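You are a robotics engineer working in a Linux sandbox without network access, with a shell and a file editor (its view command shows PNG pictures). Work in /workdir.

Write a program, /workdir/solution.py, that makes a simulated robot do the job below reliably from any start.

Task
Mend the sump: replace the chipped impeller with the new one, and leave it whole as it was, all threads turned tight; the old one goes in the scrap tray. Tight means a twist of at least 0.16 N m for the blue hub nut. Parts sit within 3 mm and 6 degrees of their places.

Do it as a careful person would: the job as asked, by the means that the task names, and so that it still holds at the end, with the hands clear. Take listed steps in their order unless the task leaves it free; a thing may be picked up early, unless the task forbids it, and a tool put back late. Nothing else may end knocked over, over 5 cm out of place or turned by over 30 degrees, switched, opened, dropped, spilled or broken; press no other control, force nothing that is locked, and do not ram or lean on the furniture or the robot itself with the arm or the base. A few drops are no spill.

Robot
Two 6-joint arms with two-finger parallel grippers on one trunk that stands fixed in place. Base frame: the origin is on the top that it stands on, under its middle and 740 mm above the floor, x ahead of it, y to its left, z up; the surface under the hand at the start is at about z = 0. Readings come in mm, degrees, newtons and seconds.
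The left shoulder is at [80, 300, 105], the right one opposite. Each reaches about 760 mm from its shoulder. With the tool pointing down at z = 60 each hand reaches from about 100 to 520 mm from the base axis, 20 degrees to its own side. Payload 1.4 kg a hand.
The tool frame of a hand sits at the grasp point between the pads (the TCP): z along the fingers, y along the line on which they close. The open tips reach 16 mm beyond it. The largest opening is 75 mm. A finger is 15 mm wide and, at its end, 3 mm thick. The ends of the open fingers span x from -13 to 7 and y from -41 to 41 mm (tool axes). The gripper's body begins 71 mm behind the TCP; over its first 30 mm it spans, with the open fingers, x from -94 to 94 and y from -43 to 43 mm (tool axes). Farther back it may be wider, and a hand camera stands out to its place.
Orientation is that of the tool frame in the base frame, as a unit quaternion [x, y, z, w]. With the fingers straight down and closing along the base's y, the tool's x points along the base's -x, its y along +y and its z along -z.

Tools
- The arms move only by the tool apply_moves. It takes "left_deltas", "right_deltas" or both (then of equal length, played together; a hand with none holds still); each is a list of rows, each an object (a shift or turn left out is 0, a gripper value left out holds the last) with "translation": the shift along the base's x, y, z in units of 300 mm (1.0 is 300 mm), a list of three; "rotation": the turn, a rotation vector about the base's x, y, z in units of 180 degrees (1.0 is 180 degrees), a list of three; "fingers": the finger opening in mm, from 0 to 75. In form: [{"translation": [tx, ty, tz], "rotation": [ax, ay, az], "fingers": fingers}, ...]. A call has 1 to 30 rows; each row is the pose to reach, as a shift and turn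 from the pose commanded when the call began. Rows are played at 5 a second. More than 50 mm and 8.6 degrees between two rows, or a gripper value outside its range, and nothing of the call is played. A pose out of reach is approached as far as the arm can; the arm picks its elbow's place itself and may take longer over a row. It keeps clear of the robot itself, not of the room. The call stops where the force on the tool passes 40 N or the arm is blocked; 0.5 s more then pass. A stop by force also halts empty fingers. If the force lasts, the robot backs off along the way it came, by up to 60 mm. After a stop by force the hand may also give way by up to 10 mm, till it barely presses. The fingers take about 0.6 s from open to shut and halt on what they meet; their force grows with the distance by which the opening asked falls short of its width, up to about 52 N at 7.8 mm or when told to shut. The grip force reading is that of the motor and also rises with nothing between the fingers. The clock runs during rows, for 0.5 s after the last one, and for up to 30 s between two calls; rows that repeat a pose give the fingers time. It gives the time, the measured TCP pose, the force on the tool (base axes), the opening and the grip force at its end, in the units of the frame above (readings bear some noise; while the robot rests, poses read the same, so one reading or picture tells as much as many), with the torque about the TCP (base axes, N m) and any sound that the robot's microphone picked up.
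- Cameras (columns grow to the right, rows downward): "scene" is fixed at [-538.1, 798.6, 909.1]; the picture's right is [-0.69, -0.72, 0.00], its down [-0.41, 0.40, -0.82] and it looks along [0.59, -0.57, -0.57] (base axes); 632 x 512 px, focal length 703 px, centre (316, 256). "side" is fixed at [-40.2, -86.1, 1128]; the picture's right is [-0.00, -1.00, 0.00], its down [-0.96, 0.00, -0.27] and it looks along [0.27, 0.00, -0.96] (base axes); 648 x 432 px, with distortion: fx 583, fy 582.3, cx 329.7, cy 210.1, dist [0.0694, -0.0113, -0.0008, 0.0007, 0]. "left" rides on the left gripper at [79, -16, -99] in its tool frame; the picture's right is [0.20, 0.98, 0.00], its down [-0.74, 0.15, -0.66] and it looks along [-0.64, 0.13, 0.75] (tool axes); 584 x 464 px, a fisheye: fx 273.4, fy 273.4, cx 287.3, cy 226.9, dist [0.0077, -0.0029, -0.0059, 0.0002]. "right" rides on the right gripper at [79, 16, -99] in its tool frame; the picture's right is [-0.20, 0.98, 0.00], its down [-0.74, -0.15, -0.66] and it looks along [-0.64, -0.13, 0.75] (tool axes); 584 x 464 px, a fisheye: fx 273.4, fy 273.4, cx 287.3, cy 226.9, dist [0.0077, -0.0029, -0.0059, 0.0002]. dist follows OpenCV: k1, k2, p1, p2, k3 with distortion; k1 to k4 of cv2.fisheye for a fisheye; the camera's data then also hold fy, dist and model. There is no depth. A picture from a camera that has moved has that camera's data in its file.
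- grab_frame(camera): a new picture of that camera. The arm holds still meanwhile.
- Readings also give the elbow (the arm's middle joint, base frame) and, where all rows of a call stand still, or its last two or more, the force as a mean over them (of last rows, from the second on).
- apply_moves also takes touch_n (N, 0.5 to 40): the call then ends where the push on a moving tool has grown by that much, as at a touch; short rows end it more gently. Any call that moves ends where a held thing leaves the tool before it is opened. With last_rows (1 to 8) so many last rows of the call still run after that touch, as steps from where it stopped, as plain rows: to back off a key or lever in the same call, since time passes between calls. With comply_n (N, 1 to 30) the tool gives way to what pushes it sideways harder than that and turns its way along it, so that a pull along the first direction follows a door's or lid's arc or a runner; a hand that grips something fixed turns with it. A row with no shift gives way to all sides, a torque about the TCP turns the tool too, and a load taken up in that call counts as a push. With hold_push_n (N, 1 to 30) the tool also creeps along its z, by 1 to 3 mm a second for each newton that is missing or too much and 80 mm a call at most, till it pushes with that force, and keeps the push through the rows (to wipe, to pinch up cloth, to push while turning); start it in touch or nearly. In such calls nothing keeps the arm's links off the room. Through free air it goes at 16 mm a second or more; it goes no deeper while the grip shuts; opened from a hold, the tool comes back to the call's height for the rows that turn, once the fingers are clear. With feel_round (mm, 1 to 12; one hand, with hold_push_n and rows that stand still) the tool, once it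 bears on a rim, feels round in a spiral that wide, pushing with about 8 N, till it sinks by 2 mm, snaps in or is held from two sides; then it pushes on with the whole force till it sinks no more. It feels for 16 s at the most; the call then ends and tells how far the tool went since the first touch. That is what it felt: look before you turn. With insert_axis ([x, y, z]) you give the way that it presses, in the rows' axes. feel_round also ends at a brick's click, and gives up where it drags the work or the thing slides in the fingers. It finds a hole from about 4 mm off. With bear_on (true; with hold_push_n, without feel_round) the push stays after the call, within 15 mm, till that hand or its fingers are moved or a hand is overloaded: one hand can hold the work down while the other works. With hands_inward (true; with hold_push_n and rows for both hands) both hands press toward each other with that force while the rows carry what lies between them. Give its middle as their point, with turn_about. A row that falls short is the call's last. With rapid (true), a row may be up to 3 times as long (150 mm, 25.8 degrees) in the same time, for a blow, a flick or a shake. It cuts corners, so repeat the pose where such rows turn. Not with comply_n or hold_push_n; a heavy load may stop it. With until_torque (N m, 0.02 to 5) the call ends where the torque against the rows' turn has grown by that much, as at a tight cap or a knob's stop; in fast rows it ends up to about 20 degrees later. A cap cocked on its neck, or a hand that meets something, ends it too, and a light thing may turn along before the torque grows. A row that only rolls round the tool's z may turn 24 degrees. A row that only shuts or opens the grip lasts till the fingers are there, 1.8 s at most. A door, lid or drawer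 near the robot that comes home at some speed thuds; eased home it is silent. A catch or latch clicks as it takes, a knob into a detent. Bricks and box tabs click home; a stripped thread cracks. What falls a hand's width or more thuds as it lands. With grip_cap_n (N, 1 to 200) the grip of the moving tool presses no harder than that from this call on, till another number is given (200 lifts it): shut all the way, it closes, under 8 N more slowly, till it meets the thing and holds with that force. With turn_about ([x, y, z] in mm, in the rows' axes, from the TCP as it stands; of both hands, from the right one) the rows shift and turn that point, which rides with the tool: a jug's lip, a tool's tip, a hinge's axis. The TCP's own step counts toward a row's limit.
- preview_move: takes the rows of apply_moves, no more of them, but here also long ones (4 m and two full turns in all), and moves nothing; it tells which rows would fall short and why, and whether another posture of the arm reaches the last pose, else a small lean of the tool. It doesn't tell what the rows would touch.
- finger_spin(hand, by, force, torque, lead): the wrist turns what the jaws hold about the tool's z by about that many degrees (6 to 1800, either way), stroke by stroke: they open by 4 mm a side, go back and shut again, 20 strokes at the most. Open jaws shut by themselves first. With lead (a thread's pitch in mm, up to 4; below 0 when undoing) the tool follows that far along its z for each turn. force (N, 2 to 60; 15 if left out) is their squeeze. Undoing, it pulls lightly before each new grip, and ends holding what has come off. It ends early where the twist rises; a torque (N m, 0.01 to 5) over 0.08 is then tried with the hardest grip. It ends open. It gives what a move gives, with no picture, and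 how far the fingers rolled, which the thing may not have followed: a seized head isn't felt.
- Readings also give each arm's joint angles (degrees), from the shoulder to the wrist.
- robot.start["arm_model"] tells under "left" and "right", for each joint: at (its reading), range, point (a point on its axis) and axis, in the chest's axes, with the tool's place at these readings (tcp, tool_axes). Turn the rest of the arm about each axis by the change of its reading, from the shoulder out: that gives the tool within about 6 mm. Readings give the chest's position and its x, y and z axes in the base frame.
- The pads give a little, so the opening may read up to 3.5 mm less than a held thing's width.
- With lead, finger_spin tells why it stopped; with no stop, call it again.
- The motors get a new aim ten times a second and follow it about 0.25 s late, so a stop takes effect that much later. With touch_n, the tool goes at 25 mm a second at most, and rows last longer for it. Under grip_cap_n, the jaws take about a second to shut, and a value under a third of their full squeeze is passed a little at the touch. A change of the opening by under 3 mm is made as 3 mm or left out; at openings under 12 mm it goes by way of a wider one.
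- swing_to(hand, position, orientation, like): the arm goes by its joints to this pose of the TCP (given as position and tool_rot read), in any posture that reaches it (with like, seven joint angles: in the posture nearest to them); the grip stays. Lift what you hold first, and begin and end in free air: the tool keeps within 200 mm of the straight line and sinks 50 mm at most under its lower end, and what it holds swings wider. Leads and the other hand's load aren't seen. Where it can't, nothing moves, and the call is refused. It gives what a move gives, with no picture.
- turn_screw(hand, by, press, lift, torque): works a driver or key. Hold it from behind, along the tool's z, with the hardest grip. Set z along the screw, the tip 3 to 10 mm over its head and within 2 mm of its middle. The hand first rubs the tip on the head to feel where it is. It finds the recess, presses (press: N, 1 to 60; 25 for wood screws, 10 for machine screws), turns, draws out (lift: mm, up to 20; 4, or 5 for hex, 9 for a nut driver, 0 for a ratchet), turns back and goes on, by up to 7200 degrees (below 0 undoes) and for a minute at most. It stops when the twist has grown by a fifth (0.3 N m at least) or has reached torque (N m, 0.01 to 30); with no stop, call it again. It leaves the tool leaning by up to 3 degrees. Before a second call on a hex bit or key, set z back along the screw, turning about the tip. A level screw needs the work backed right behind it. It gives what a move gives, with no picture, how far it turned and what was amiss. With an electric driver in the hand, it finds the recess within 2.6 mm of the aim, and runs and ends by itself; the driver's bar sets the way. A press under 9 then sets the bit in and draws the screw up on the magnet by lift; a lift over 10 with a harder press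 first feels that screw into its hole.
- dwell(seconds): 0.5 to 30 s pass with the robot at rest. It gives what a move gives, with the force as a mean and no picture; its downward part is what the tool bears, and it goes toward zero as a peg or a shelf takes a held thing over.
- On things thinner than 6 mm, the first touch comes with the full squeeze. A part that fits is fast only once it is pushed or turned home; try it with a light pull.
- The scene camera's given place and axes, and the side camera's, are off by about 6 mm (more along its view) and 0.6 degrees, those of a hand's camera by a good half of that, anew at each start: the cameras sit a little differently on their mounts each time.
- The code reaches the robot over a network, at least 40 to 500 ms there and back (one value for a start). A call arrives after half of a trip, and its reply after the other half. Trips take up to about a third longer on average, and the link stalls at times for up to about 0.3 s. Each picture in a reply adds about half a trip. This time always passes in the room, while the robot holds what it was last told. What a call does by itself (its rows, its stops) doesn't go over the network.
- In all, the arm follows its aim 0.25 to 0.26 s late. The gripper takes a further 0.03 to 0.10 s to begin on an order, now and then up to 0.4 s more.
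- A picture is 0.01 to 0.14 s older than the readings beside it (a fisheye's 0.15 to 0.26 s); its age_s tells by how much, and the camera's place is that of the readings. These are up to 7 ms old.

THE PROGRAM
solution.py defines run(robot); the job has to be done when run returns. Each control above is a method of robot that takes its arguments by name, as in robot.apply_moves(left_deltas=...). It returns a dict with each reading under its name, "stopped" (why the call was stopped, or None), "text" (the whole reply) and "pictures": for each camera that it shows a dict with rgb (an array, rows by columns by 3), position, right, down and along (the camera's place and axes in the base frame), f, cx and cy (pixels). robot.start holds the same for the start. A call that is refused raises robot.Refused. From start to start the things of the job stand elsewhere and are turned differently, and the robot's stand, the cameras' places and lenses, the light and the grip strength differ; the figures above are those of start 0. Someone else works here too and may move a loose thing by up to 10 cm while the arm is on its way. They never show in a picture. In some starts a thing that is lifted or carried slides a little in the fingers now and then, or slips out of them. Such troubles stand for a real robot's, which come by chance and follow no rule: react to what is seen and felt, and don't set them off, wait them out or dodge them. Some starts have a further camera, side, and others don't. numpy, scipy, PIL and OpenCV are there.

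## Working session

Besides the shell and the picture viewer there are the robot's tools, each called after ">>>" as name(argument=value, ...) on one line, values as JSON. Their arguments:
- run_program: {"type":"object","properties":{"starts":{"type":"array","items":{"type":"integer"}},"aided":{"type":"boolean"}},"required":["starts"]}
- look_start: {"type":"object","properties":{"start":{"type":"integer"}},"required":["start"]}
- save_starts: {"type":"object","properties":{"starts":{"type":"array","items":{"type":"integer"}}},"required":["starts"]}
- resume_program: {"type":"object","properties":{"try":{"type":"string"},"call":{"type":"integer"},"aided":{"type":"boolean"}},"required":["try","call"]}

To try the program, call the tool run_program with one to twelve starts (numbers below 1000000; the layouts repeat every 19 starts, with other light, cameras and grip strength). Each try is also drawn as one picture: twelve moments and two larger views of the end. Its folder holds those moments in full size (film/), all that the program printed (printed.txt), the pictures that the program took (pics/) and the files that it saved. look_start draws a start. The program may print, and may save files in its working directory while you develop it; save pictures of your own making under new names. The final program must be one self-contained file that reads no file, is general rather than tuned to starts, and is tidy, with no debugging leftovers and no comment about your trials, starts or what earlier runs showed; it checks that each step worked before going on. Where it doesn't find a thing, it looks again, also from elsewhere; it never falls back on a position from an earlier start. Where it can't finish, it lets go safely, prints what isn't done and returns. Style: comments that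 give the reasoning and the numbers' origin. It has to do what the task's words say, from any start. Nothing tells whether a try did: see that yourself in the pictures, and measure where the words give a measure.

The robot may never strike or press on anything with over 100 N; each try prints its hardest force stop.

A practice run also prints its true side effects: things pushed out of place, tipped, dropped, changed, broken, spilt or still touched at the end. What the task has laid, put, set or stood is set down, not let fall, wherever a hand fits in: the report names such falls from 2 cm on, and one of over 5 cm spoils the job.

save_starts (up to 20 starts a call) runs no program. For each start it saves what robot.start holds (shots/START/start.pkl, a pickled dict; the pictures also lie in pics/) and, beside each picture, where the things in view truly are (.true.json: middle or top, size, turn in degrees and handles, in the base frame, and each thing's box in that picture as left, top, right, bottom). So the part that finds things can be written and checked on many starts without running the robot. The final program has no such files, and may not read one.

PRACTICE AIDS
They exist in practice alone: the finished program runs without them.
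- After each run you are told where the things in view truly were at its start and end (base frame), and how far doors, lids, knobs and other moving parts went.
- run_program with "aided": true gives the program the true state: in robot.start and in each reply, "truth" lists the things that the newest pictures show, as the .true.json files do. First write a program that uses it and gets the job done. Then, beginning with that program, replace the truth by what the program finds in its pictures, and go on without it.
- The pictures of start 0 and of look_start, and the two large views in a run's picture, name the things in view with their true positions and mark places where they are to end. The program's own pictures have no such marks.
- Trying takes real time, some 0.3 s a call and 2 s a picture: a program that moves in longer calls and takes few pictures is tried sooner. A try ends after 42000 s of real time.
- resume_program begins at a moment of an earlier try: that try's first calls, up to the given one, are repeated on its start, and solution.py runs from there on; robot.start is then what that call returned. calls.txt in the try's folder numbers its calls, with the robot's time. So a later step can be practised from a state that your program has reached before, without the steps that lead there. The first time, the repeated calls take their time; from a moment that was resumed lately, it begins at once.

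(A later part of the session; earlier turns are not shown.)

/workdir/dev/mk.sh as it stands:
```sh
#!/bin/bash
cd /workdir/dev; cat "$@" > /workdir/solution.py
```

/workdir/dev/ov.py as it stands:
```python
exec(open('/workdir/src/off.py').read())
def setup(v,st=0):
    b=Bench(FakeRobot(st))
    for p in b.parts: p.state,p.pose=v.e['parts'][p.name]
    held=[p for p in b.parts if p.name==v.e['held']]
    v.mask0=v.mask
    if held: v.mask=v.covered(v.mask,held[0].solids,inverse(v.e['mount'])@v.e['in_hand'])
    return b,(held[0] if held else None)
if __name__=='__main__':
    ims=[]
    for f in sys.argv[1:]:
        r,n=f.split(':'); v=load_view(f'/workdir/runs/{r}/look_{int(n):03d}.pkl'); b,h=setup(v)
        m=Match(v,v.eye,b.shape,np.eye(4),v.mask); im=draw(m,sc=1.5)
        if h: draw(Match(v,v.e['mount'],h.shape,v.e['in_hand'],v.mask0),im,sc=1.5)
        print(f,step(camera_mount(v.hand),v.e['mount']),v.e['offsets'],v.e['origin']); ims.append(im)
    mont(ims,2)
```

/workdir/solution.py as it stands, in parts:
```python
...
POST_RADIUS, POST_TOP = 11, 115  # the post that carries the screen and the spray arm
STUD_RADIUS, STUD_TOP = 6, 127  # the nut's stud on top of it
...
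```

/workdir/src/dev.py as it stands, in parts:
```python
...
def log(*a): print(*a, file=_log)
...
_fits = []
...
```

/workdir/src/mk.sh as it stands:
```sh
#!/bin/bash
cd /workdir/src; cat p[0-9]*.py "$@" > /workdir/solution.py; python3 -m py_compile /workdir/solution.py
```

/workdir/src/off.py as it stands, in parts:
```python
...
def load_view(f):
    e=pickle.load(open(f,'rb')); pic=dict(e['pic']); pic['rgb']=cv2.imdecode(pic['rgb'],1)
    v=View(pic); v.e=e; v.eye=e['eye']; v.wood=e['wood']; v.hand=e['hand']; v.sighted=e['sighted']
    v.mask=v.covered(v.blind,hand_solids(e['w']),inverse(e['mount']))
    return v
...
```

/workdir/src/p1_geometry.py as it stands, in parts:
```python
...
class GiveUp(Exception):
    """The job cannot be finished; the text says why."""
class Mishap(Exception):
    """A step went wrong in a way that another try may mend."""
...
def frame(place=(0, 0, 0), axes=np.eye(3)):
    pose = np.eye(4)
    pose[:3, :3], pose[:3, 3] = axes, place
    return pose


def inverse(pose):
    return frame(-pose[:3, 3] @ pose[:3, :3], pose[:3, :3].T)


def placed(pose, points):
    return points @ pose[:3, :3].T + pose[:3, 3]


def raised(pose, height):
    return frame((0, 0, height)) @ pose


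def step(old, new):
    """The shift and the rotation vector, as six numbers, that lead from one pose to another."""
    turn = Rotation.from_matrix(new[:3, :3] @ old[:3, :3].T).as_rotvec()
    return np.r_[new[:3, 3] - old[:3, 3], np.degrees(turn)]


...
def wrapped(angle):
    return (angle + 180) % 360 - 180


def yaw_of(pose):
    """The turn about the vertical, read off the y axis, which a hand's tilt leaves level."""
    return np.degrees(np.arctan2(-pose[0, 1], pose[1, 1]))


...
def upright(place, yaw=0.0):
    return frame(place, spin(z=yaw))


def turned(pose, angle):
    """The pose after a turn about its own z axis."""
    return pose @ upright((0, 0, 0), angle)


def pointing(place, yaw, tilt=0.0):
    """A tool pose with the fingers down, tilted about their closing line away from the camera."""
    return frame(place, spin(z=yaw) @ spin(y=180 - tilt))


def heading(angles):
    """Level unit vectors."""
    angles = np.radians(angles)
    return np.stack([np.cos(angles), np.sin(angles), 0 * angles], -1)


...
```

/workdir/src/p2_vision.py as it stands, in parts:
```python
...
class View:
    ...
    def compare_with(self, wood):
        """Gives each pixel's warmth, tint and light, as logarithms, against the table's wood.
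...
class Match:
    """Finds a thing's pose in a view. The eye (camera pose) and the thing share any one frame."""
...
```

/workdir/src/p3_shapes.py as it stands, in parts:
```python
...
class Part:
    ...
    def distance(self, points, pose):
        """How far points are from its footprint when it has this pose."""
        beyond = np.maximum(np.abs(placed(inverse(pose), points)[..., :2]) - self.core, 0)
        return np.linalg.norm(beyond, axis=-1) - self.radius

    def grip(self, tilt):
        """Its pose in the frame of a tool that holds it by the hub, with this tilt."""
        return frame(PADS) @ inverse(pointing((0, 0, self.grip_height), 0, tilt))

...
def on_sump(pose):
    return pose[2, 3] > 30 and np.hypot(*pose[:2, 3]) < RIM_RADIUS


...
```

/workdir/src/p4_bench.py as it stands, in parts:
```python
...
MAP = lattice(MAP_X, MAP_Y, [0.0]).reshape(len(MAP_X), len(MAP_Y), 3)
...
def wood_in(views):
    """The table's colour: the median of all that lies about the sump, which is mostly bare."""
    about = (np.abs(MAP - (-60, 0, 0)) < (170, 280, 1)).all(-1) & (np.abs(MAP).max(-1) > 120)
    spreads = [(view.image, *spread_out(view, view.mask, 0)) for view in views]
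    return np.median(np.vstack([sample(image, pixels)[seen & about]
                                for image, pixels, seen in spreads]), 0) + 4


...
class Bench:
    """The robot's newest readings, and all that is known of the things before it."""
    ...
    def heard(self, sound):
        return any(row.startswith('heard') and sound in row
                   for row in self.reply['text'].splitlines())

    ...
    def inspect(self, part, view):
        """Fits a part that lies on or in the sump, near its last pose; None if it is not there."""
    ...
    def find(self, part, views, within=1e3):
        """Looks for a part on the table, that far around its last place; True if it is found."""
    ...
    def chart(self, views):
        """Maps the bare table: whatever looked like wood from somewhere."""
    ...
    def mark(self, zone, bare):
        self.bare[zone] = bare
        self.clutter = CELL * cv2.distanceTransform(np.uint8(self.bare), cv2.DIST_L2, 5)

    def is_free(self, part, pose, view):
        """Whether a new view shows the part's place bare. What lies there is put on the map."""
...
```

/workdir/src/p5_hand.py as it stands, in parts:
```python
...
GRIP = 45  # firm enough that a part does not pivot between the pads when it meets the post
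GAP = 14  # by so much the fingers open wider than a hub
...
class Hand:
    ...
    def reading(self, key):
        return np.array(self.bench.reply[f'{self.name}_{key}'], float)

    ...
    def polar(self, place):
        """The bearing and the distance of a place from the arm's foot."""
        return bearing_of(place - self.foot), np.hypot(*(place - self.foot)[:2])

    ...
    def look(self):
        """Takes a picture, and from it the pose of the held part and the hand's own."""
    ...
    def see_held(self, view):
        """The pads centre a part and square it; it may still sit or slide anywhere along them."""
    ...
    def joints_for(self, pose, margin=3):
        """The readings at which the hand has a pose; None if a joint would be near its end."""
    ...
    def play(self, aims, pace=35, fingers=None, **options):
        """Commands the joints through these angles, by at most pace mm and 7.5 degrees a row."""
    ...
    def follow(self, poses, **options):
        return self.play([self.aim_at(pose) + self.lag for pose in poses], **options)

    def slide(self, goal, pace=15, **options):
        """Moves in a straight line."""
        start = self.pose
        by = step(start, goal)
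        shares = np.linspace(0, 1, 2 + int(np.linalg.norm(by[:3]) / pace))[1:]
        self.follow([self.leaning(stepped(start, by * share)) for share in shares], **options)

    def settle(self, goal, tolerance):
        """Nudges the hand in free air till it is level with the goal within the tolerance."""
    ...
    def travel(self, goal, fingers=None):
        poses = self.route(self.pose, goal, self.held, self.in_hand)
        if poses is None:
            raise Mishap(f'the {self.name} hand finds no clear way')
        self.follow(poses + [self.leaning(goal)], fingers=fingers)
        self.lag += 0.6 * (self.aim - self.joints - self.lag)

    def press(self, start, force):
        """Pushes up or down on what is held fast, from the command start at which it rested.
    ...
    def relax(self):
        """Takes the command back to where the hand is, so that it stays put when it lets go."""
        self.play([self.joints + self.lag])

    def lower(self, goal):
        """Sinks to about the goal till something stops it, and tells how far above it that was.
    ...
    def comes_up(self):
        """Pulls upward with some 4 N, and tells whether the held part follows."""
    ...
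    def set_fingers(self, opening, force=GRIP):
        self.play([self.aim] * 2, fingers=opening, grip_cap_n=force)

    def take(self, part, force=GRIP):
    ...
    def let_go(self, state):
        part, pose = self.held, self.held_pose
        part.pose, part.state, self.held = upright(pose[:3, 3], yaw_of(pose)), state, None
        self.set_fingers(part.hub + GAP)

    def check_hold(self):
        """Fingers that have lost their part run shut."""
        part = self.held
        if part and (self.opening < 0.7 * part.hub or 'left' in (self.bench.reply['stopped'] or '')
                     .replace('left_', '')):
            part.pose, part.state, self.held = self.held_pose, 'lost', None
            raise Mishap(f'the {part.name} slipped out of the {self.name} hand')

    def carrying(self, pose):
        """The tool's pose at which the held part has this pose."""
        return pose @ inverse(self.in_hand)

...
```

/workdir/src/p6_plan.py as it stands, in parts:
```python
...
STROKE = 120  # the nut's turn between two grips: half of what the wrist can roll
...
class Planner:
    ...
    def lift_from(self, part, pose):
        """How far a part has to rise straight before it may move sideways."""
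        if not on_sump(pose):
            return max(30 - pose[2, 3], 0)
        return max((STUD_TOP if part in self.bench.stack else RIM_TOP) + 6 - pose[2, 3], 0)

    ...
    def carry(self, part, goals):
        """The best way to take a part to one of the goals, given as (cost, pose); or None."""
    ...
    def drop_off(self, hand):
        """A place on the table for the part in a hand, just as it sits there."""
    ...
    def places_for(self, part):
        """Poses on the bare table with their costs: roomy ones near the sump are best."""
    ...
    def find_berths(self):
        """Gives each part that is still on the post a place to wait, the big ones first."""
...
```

```bash
cd /workdir/src; python3 - <<'E'
p='p5_hand.py'; s=open(p).read()
a=s.index("        if part and (self.opening < 0.7"); b=s.index("            part.pose, part.state, self.held = self.held_pose, 'lost'")
s=s[:a]+'''        if part and (self.opening < 0.7 * part.hub or 'left the tool' in self.bench.reply['text']):
'''+s[b:]
open(p,'w').write(s)
E
cat > p7_job.py <<'E'
# ---------------------------------------------------------------------------------------------
# The job
# ---------------------------------------------------------------------------------------------

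PITCH = 1.75  # of the nut's thread
NUT_GRIP = 26  # the pads then slip at about 0.5 N m, which spares the thread
TIGHT = 0.38  # N m as read: the 0.16 asked for, 0.1 of the wrist's friction, and a reserve
# Where a part is aimed, try by try. The holes leave 0.7 mm of play, and the pictures are about
# as good as that.
ASIDES = np.vstack([np.zeros((2, 3)), 1.1 * heading(np.arange(0, 360, 90)),
                    2 * heading(np.arange(45, 360, 90))])
MISHAPS = 15  # so many steps may go wrong before the job is given up


class Job:
    def __init__(self, robot):
        self.bench = Bench(robot)
        self.hands = [Hand(self.bench, name) for name in ('left', 'right')]
        self.planner = Planner(self.bench, self.hands)
        self.begun = self.tight = self.done = False
        self.undone = 0  # the nut's turn from where it was tight

    # What comes next

    def left_to_do(self):
        """The parts that are not yet where they are to end, in the order of their steps."""
        bench = self.bench
        order = [bench.old, bench.new, bench.screen, bench.arm, bench.nut]
        while order and order[0].state == ('scrapped' if order[0] is bench.old else 'seated'):
            if order.pop(0) is bench.nut and not self.tight:
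                return [bench.nut]
        return order

    def advance(self):
        """Takes the next step. The state of things alone tells which, also after a mishap."""
        bench, to_do = self.bench, self.left_to_do()
        full = [hand for hand in self.hands if hand.held]
        lost = [part for part in bench.parts if part.state == 'lost']
        in_the_way = [part for part in to_do[1:] if part.aboard]
        if not self.begun:
            self.begin()
        elif full:
            self.empty(full[0])
        elif lost:
            self.search(lost[0])
        elif in_the_way:
            self.take_off(in_the_way[-1])
        elif not to_do:
            self.finish()
        elif to_do[0] is bench.old:
            self.scrap(bench.old)
        else:
            self.put_on(to_do[0])

    # Looking round

    def lookout(self, hand, bearing=-15, out=220, roll=0):
        """A pose high over the bench, by default the hand's rest. Angles count inward."""
        bearing, roll = -hand.side * bearing, -hand.side * roll
        return pointing(hand.foot + heading(bearing) * out + (0, 0, 185), bearing + roll)

    def over(self, hand, place):
        """A pose from which the hand has a free view of a place."""
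        bearing, out = hand.polar(place)
        return pointing(hand.foot + heading(bearing) * np.clip(out - 30, 170, 400) + (0, 0, 175),
                        bearing)

    def make_way(self, but=None):
        for hand in self.hands:
            rest = self.lookout(hand)
            if hand is not but and np.linalg.norm(step(hand.pose, rest)[:3]) > 30:
                hand.travel(rest)

    def survey(self):
        """Both hands look all over the bench. This calibrates them, too."""
        views = []
        for hand in self.hands:
            self.make_way(hand)
            seen = []
            for post in (10, 260, 25), (50, 250, 0), (85, 190, -35), (30, 180, -40), (-15, 220, 0):
                hand.travel(self.lookout(hand, *post), fingers=75)
                view = hand.look()
                seen += [view] if view.sighted or len(hand.sightings) >= 3 else []
            if len(hand.sightings) < 3:
                raise Mishap(f'the {hand.name} hand has not seen the sump')
            hand.wood = wood_in(seen)
            for view in seen:
                view.compare_with(hand.wood)
            views += seen
        self.bench.chart(views)
        for part in self.bench.parts:
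            if part.state == 'lost' or part.state == 'loose' and not part.aboard:
                if not self.bench.find(part, views):
                    part.state = 'lost'

    def begin(self):
        for hand in self.hands:
            hand.slide(self.lookout(hand), pace=30)
        self.survey()
        self.planner.find_berths()
        self.begun = True

    def search(self, part):
        """Finds a part that is not where it was: it may have been moved, or have fallen."""
        place = part.pose[:3, 3]
        hand = min(self.hands, key=lambda hand: hand.polar(place)[1])
        self.make_way(hand)
        views = []
        for aside in (0, 0, 0), (-70, 70, 0), (-70, -70, 0):
            hand.travel(self.over(hand, place + aside), fingers=75)
            views.append(hand.look())
            if self.bench.find(part, views, within=160):
                return
        self.survey()
        if part.state == 'lost':
            raise GiveUp(f'the {part.name} is nowhere to be seen')

    def locate(self, part, view):
        """Takes the pose of a part that is at rest from a close view."""
        if not part.aboard:
            found = self.bench.find(part, [view], within=130)
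        elif found := (pose := self.bench.inspect(part, view)) is not None:
            off = step(part.seat, pose)
            if part.state == 'seated' and part is not self.bench.nut and off[2] < 3:
                pose = upright(part.seat[:3, 3], yaw_of(pose))  # its seat holds it truer than that
            part.pose = pose
        if not found:
            part.state = 'lost'
            raise Mishap(f'the {part.name} is not where it was')

    # Taking and setting down

    def reach_for(self, part, goal):
        """Brings open fingers round a part's hub, ready to take it to the goal (or any place)."""
        for _ in range(4):
            self.make_way()
            way = goal is not None and self.planner.carry(part, [(0, goal)])
            way = way or self.planner.carry(part, self.planner.places_for(part))
            if not way:
                raise Mishap(f'neither hand can take the {part.name}')
            hand, before = way.hand, part.pose
            tool = part.pose @ inverse(way.grip)
            hand.travel(raised(tool, 165 - tool[2, 3] if part.aboard else 65), fingers=75)
            self.locate(part, hand.look())
            change = step(before, part.pose)
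            if np.linalg.norm(change[:3]) < 15 and np.linalg.norm(change[3:]) < 10:
                tool = part.pose @ inverse(way.grip)
                hand.slide(raised(tool, 25), fingers=part.hub + GAP)
                hand.settle(raised(tool, 20), 2)
                hand.slide(tool)
                hand.settle(tool, 0.8)
                return way
        raise Mishap(f'the {part.name} does not stay in one place')

    def pick_up(self, part, way):
        hand = way.hand
        if part.state != 'seated':
            hand.take(part)
        elif part is self.bench.nut:
            self.undo_nut(way)
        else:
            hand.take(part)
            if part.reach < 50:
                self.pull_off(hand)
        self.lift(hand)

    def pull_off(self, hand):
        """An impeller is a push fit, which takes 5 to about 25 N."""
        rest, start = hand.aim, hand.pose
        for force in range(6, 40, 3):
            hand.press(rest, force)
            if step(start, hand.pose)[2] > 6:
                return hand.relax()
        raise Mishap(f'the {hand.held.name} does not come off')

    def lift(self, hand):
        part, pose = hand.held, hand.held_pose
        top = raised(hand.pose, self.planner.lift_from(part, pose))
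        hand.slide(top, pace=10)
        hand.settle(top, 2)
        if step(hand.pose, top)[2] > 4:
            raise Mishap(f'the {part.name} sticks')
        hand.look()

    def set_down(self, hand, pose, state):
        part = hand.held
        hand.travel(raised(hand.carrying(pose), 50))
        hand.look()
        hand.slide(raised(hand.carrying(pose), 16))
        hand.settle(raised(hand.carrying(pose), 12), 3)
        if hand.lower(hand.carrying(pose)) > 9:
            self.bench.mark(part.distance(MAP, pose) < 0, False)
            raise Mishap(f'something is in the way of the {part.name}')
        hand.relax()
        hand.let_go(state)
        hand.slide(raised(hand.pose, 65), fingers=part.hub + GAP)

    def park(self, hand, pose):
        part = hand.held
        self.set_down(hand, pose, 'loose')
        hand.set_fingers(75)
        self.locate(part, hand.look())

    def empty(self, hand):
        """Frees a hand after a mishap. What is fast stays; else it is set down on bare table."""
        part = hand.held
        if on_sump(hand.held_pose) and self.planner.lift_from(part, hand.held_pose) > 3:
            if not hand.comes_up():
                home = part is self.bench.nut or step(part.seat, hand.held_pose)[2] < 3
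                hand.let_go('seated' if home else 'loose')
                return self.withdraw(hand)
        self.lift(hand)
        self.park(hand, self.planner.drop_off(hand))

    def withdraw(self, hand):
        """Takes the open hand straight up from the sump."""
        hand.slide(raised(hand.pose, 165 - hand.pose[2, 3]))
        hand.set_fingers(75)

    # The nut

    def stroke(self, tool, start, end):
        """The poses of a tool as it turns about the post, at the height that the nut now has."""
        angles = np.linspace(start, end, 2 + int(abs(end - start) / 7.6))[1:]
        return [upright((0, 0, self.undone * PITCH / 360), angle) @ tool for angle in angles]

    def regrip(self, hand, tool, start, end, force):
        """Turns the open hand back, and takes the nut anew."""
        poses = self.stroke(tool, start, end)
        hand.follow(poses)
        hand.settle(poses[-1], 1.2)
        self.bench.nut.pose = raised(self.bench.nut.seat, self.undone * PITCH / 360)
        hand.take(self.bench.nut, force)

    def wrench(self, way, pose):
        """The tool's pose at the anticlockwise end of its strokes, were the nut right down."""
        return upright(self.bench.nut.seat[:3, 3], yaw_of(pose)) @ inverse(way.grip)

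    def undo_nut(self, way):
        hand, nut = way.hand, self.bench.nut
        tool, self.tight = self.wrench(way, nut.pose), False
        while self.undone < 3600:  # the stud has under seven turns of thread
            self.regrip(hand, tool, 0, -STROKE, GRIP)
            self.undone += STROKE
            turn = self.stroke(tool, -STROKE, 0)
            # Towards the stroke's end the hand pulls, so that a free nut comes up at once.
            hand.follow([raised(pose, pull) for pose, pull in zip(turn, np.linspace(0, 10, len(turn)))])
            if step(turn[-1], hand.pose)[2] > 6:
                return
            hand.follow(turn[-1:])
            hand.let_go('seated')
        raise GiveUp('the nut does not come off')

    def start_nut(self, hand, goal):
        """Sets the nut on the stud and gives it a stroke; True if the thread has taken it."""
        hand.lower(hand.carrying(goal))
        hand.relax()
        hand.set_fingers(0, NUT_GRIP)
        self.undone = (goal[2, 3] - self.bench.nut.seat[2, 3]) * 360 / PITCH - STROKE
        tool = hand.carrying(upright(self.bench.nut.seat[:3, 3], yaw_of(goal)))
        hand.follow(self.stroke(raised(tool, -4), 0, -STROKE))
        if not hand.comes_up():
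            return True
        hand.follow(self.stroke(raised(tool, 12), -STROKE, 0))
        hand.set_fingers(0)
        return False

    def tighten_nut(self, hand, tool, start):
        """Screws the nut down; the open hand stands at the angle start of its stroke."""
        while self.undone > -600:
            self.regrip(hand, tool, start, 0, NUT_GRIP)
            self.undone -= STROKE
            turn, start = self.stroke(raised(tool, -2), 0, -STROKE), -STROKE
            twist = 0
            if not hand.follow(turn, until_torque=0.12):
                # The twist has begun to rise: on by 3 degrees at a time, to the thread's stop.
                for angle in np.arange(wrapped(yaw_of(hand.pose) - yaw_of(turn[-1])), 0, -3):
                    hand.follow([upright((0, 0, 0), angle) @ turn[-1]])
                    if (twist := abs(hand.reading('torque')[2])) > TIGHT:
                        hand.relax()
                        break
            hand.let_go('seated')
            if twist > TIGHT:
                return
        raise Mishap('the nut does not draw tight')

    # Fitting the other parts

    def slip_on(self, hand, goal):
        """Lowers the screen or the spray arm over the post; False if it stands on its shoulder."""
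        part = hand.held
        if hand.lower(hand.carrying(raised(goal, -5))) > 3:
            return False
        if hand.lower(hand.carrying(upright(part.seat[:3, 3], yaw_of(goal)))) > 3:
            raise Mishap(f'the {part.name} sticks on the post')
        return True

    def snap_on(self, hand, goal):
        """Presses the impeller onto its shaft; True if it then withstands a light pull."""
        hand.lower(hand.carrying(goal))
        hand.relax()
        rest = hand.aim
        for force in range(6, 34, 3):
            hand.press(rest, -force)
            if self.bench.heard('snap'):
                break
        hand.play([rest])
        return not hand.comes_up()

    def fit(self, hand, yaw):
        """Brings the held part over its seat, lines it up by sight, and puts it home."""
        part, bench = hand.held, self.bench
        mouth, put_home = {bench.nut: (STUD_TOP - 1, self.start_nut),
                           bench.new: (part.seat[2, 3] + 1, self.snap_on)
                           }.get(part, (POST_TOP, self.slip_on))
        entry = upright((*part.seat[:2, 3], mouth), yaw)
        top = raised(entry, max(self.planner.lift_from(part, entry), 14))
        hand.travel(hand.carrying(raised(top, 4)))
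        hand.look()
        hand.settle(hand.carrying(top), 2)
        for aside in ASIDES:
            goal = frame(aside) @ entry
            hand.slide(hand.carrying(raised(goal, 10)), pace=8)
            hand.settle(hand.carrying(raised(goal, 8)), 1)
            if not hand.look().held_seen or hand.joints_for(hand.carrying(raised(goal, 2)), 1) is None:
                raise Mishap(f'the {part.name} sits askew in the fingers')
            for height in 8, 5, 2.5:
                hand.settle(hand.carrying(raised(goal, height)), 0.4)
            if put_home(hand, goal):
                hand.relax()
                return hand.let_go('seated')
        raise Mishap(f'the {part.name} does not go home')

    # The steps

    def take_off(self, part):
        berth = None
        if part in self.planner.berths:  # something may have been put there in the meantime
            self.make_way()
            berth = self.planner.berths[part]
            hand = min(self.hands, key=lambda hand: hand.polar(berth[:3, 3])[1])
            hand.travel(self.over(hand, berth[:3, 3]), fingers=75)
            if not self.bench.is_free(part, berth, hand.look()):
                self.planner.find_berths()
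                raise Mishap(f'the place for the {part.name} is taken')
        way = self.reach_for(part, berth)
        self.pick_up(part, way)
        self.planner.berths.pop(part, None)
        self.park(way.hand, way.goal)

    def fetch(self, part, goal):
        """Picks a part up for its goal. If no hand reaches both, it is first moved nearer."""
        way = self.reach_for(part, goal)
        self.pick_up(part, way)
        if np.linalg.norm(step(way.goal, goal)[:3]) > 1:
            self.park(way.hand, way.goal)
            raise Mishap(f'the {part.name} had to be set down on the way')
        return way

    def scrap(self, part):
        bench = self.bench
        way = self.fetch(part, raised(bench.tray.pose, 4))
        hand = way.hand
        hand.travel(self.over(hand, bench.tray.pose[:3, 3]))
        self.locate(bench.tray, hand.look())
        self.set_down(hand, upright((*bench.tray.pose[:2, 3], 4), yaw_of(way.goal)), 'scrapped')
        hand.set_fingers(75)
        hand.look()

    def put_on(self, part):
        nut = self.bench.nut
        if part is nut and nut.state == 'seated':  # on its thread, but not yet tight
            way = self.reach_for(nut, nut.seat)
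            self.tighten_nut(way.hand, self.wrench(way, nut.pose), 0)
        else:
            way = self.fetch(part, part.seat)
            self.fit(way.hand, yaw_of(way.goal))
            if part is nut:
                self.tighten_nut(way.hand, self.wrench(way, way.goal), -STROKE)
        self.withdraw(way.hand)
        self.locate(part, way.hand.look())
        if step(part.seat, part.pose)[2] > 2.5:
            if part is nut:  # tight too early: it is cocked on its thread
                return self.take_off(nut)
            part.state = 'loose'
            raise Mishap(f'the {part.name} is not down in its seat')
        self.tight = part is nut

    def finish(self):
        self.make_way()
        self.done = True


def run(robot):
    job = Job(robot)
    try:
        for _ in range(MISHAPS):
            try:
                while not job.done:
                    job.advance()
                return
            except (Mishap, robot.Refused) as mishap:
                print(f'Trying again: {mishap}')
        raise GiveUp('too much went wrong')
    except GiveUp as reason:
        print(f'Given up: {reason}')
E
python3 - <<'E'
p='/workdir/src/dev.py'; s=open(p).read()
s+='''_inspect = Bench.inspect
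def _logged_inspect(self, part, view):
    n = len(_fits); p = _inspect(self, part, view); best = max(_fits[n:], key=lambda f: int(f.split('/')[1].split()[0])); del _fits[n:]
    log('  INSPECT', part.name, None if p is None else step(part.seat, p).round(1), best); return p
Bench.inspect = _logged_inspect
_see_held = Hand.see_held
def _logged_see_held(self, view):
    n = len(_fits); ok = _see_held(self, view); best = max(_fits[n:], key=lambda f: int(f.split('/')[1].split()[0])); _fits[n:] = [best]; return ok
Hand.see_held = _logged_see_held
def _traced(name):
    f = getattr(Job, name)
    def g(self, *a, **kw):
        log(f"STEP {self.bench.reply['t']:.0f} c{getattr(self.bench, 'ncall', 0)}", name, *[x.name for x in a if hasattr(x, 'name')])
        r = f(self, *a, **kw)
        if name in ('snap_on', 'slip_on', 'start_nut'): log('STEP   ->', r)
        return r
    setattr(Job, name, g)
for _name in 'begin empty search take_off scrap put_on finish snap_on slip_on start_nut tighten_nut'.split(): _traced(_name)
_advance = Job.advance
def _logged_advance(self):
    try: _advance(self)
    except Exception as e: log(f"STEP {self.bench.reply['t']:.0f} !!!!", type(e).__name__, e); raise
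Job.advance = _logged_advance
'''
open(p,'w').write(s)
E
./mk.sh dev.py; cat > /tmp/t.py <<'E'
exec(open('/workdir/dev/ov.py').read().split("if __name__")[0])
for f in sorted(glob.glob('/workdir/runs/024_*/look_*.pkl')):
    v=load_view(f); b,h=setup(v); n=int(f[-7:-4])
    if h:
        hand=Hand.__new__(Hand); hand.held=h; hand.mount=v.e['mount']; v.mask=v.mask0
        hand.in_hand=v.e['before']['in_hand'] if h is not b.arm else min((turned(h.grip(3),t) for t in (0,180)),key=lambda P:np.abs(step(P,v.e['in_hand'])[3:]).max())
        t=time.time(); ok=hand.see_held(v); print(f[18:],h.name,ok,placed(hand.in_hand,np.array([0,0,h.grip_height])),hand.in_hand[:3,2]*57.3,f'{time.time()-t:.2f}') if h in (b.arm,b.old,b.new) else None
    elif n in (12,16,20,23,35):
        m=Match(v,v.eye,b.shape,np.eye(4),v.mask).fit([5,5,5,1,1,1],v.eye[:3,3],(5,3,2,2,2)); v.eye=inverse(m.pose)@v.eye
        part={12:b.nut,16:b.arm,20:b.screen,23:b.old,35:b.screen}[n]; t=time.time(); p=b.inspect(part,v); print('   inspect',f[18:],part.name,p is not None and step(part.seat,p),f'{time.time()-t:.2f}')
E
python3 /tmp/t.py
```

```text
   inspect start0/look_012.pkl hub nut [-0.3  -0.02 -0.63 -0.04  0.01 -0.  ] 0.00
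   inspect start0/look_016.pkl spray arm [-0.41 -0.12 -0.3  -0.17 -0.12 -0.14] 0.25
start0/look_017.pkl spray arm True [ 0.15 -0.06  7.42] [ -0.29   0.39 -57.3 ] 0.53
start0/look_018.pkl spray arm True [ 0.23 -0.08  7.3 ] [ -0.44   0.5  -57.3 ] 0.45
   inspect start0/look_020.pkl filter screen [0.13 0.04 0.12 0.23 0.24 0.  ] 0.00
   inspect start0/look_023.pkl chipped impeller [ 1.63  0.21 -3.18 -0.   -0.32  0.  ] 0.00
start0/look_024.pkl chipped impeller True [-0.03 -0.09  7.41] [  0.96   0.14 -57.29] 0.01
start0/look_025.pkl chipped impeller False [0.19 0.01 7.29] [ -0.36   0.04 -57.3 ] 0.01
start0/look_026.pkl chipped impeller False [0.19 0.01 7.29] [ -0.36   0.04 -57.3 ] 0.01
start0/look_028.pkl new impeller True [ 1.27 -0.11  6.12] [ -1.18  -0.42 -57.29] 0.01
start0/look_029.pkl new impeller True [1.65 0.02 6.52] [  0.67  -0.29 -57.3 ] 0.01
start0/look_030.pkl new impeller True [1.37 0.24 6.96] [  1.01  -0.04 -57.29] 0.01
   inspect start0/look_035.pkl filter screen [ 0.29 -0.12 -0.03  0.1   0.18 -0.2 ] 0.00
start0/look_037.pkl spray arm True [-2.08 -0.06 14.6 ] [ -0.49   0.26 -57.3 ] 0.44
start0/look_038.pkl spray arm True [-2.11 -0.07 14.57] [ -0.36   0.35 -57.3 ] 0.50
start0/look_039.pkl spray arm True [-2.09 -0.1  14.62] [ -0.46   0.44 -57.3 ] 0.52
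   inspect start10/look_012.pkl hub nut [-0.25 -0.25 -0.4   0.05 -0.02 -0.  ] 0.00
   inspect start10/look_016.pkl spray arm [-0.44 -0.01 -0.08  0.18  1.08 -0.1 ] 0.27
start10/look_017.pkl spray arm True [0.05 0.07 7.73] [ -0.29  -0.41 -57.3 ] 0.57
start10/look_018.pkl spray arm True [0.11 0.08 7.74] [ -0.57  -0.22 -57.3 ] 0.53
   inspect start10/look_020.pkl filter screen [ 0.02  0.09  0.01  0.02  0.15 -0.  ] 0.00
   inspect start13/look_012.pkl hub nut [-0.35 -0.14 -0.52 -0.03 -0.02 -0.  ] 0.00
   inspect start13/look_016.pkl spray arm [-0.53  0.1  -0.64  0.31  0.98  0.06] 0.21
start13/look_017.pkl spray arm True [ 1.18 -0.17  9.13] [ -6.48   0.62 -56.93] 0.41
start13/look_018.pkl spray arm True [ 1.29 -0.1   9.23] [ -6.76   0.39 -56.9 ] 0.41
   inspect start13/look_020.pkl filter screen [-0.09  0.06 -0.07  0.05  0.02 -0.  ] 0.00
   inspect start3/look_012.pkl hub nut [-0.35 -0.11 -0.45 -0.01  0.07 -0.  ] 0.00
   inspect start3/look_016.pkl spray arm [-0.24 -0.44 -1.12 -0.51 -0.04 -0.11] 0.25
start3/look_017.pkl spray arm True [-0.59 -0.07 10.83] [ -6.53   0.36 -56.93] 0.54
start3/look_018.pkl spray arm True [-0.66 -0.01 11.07] [ -6.34   0.34 -56.95] 0.60
```

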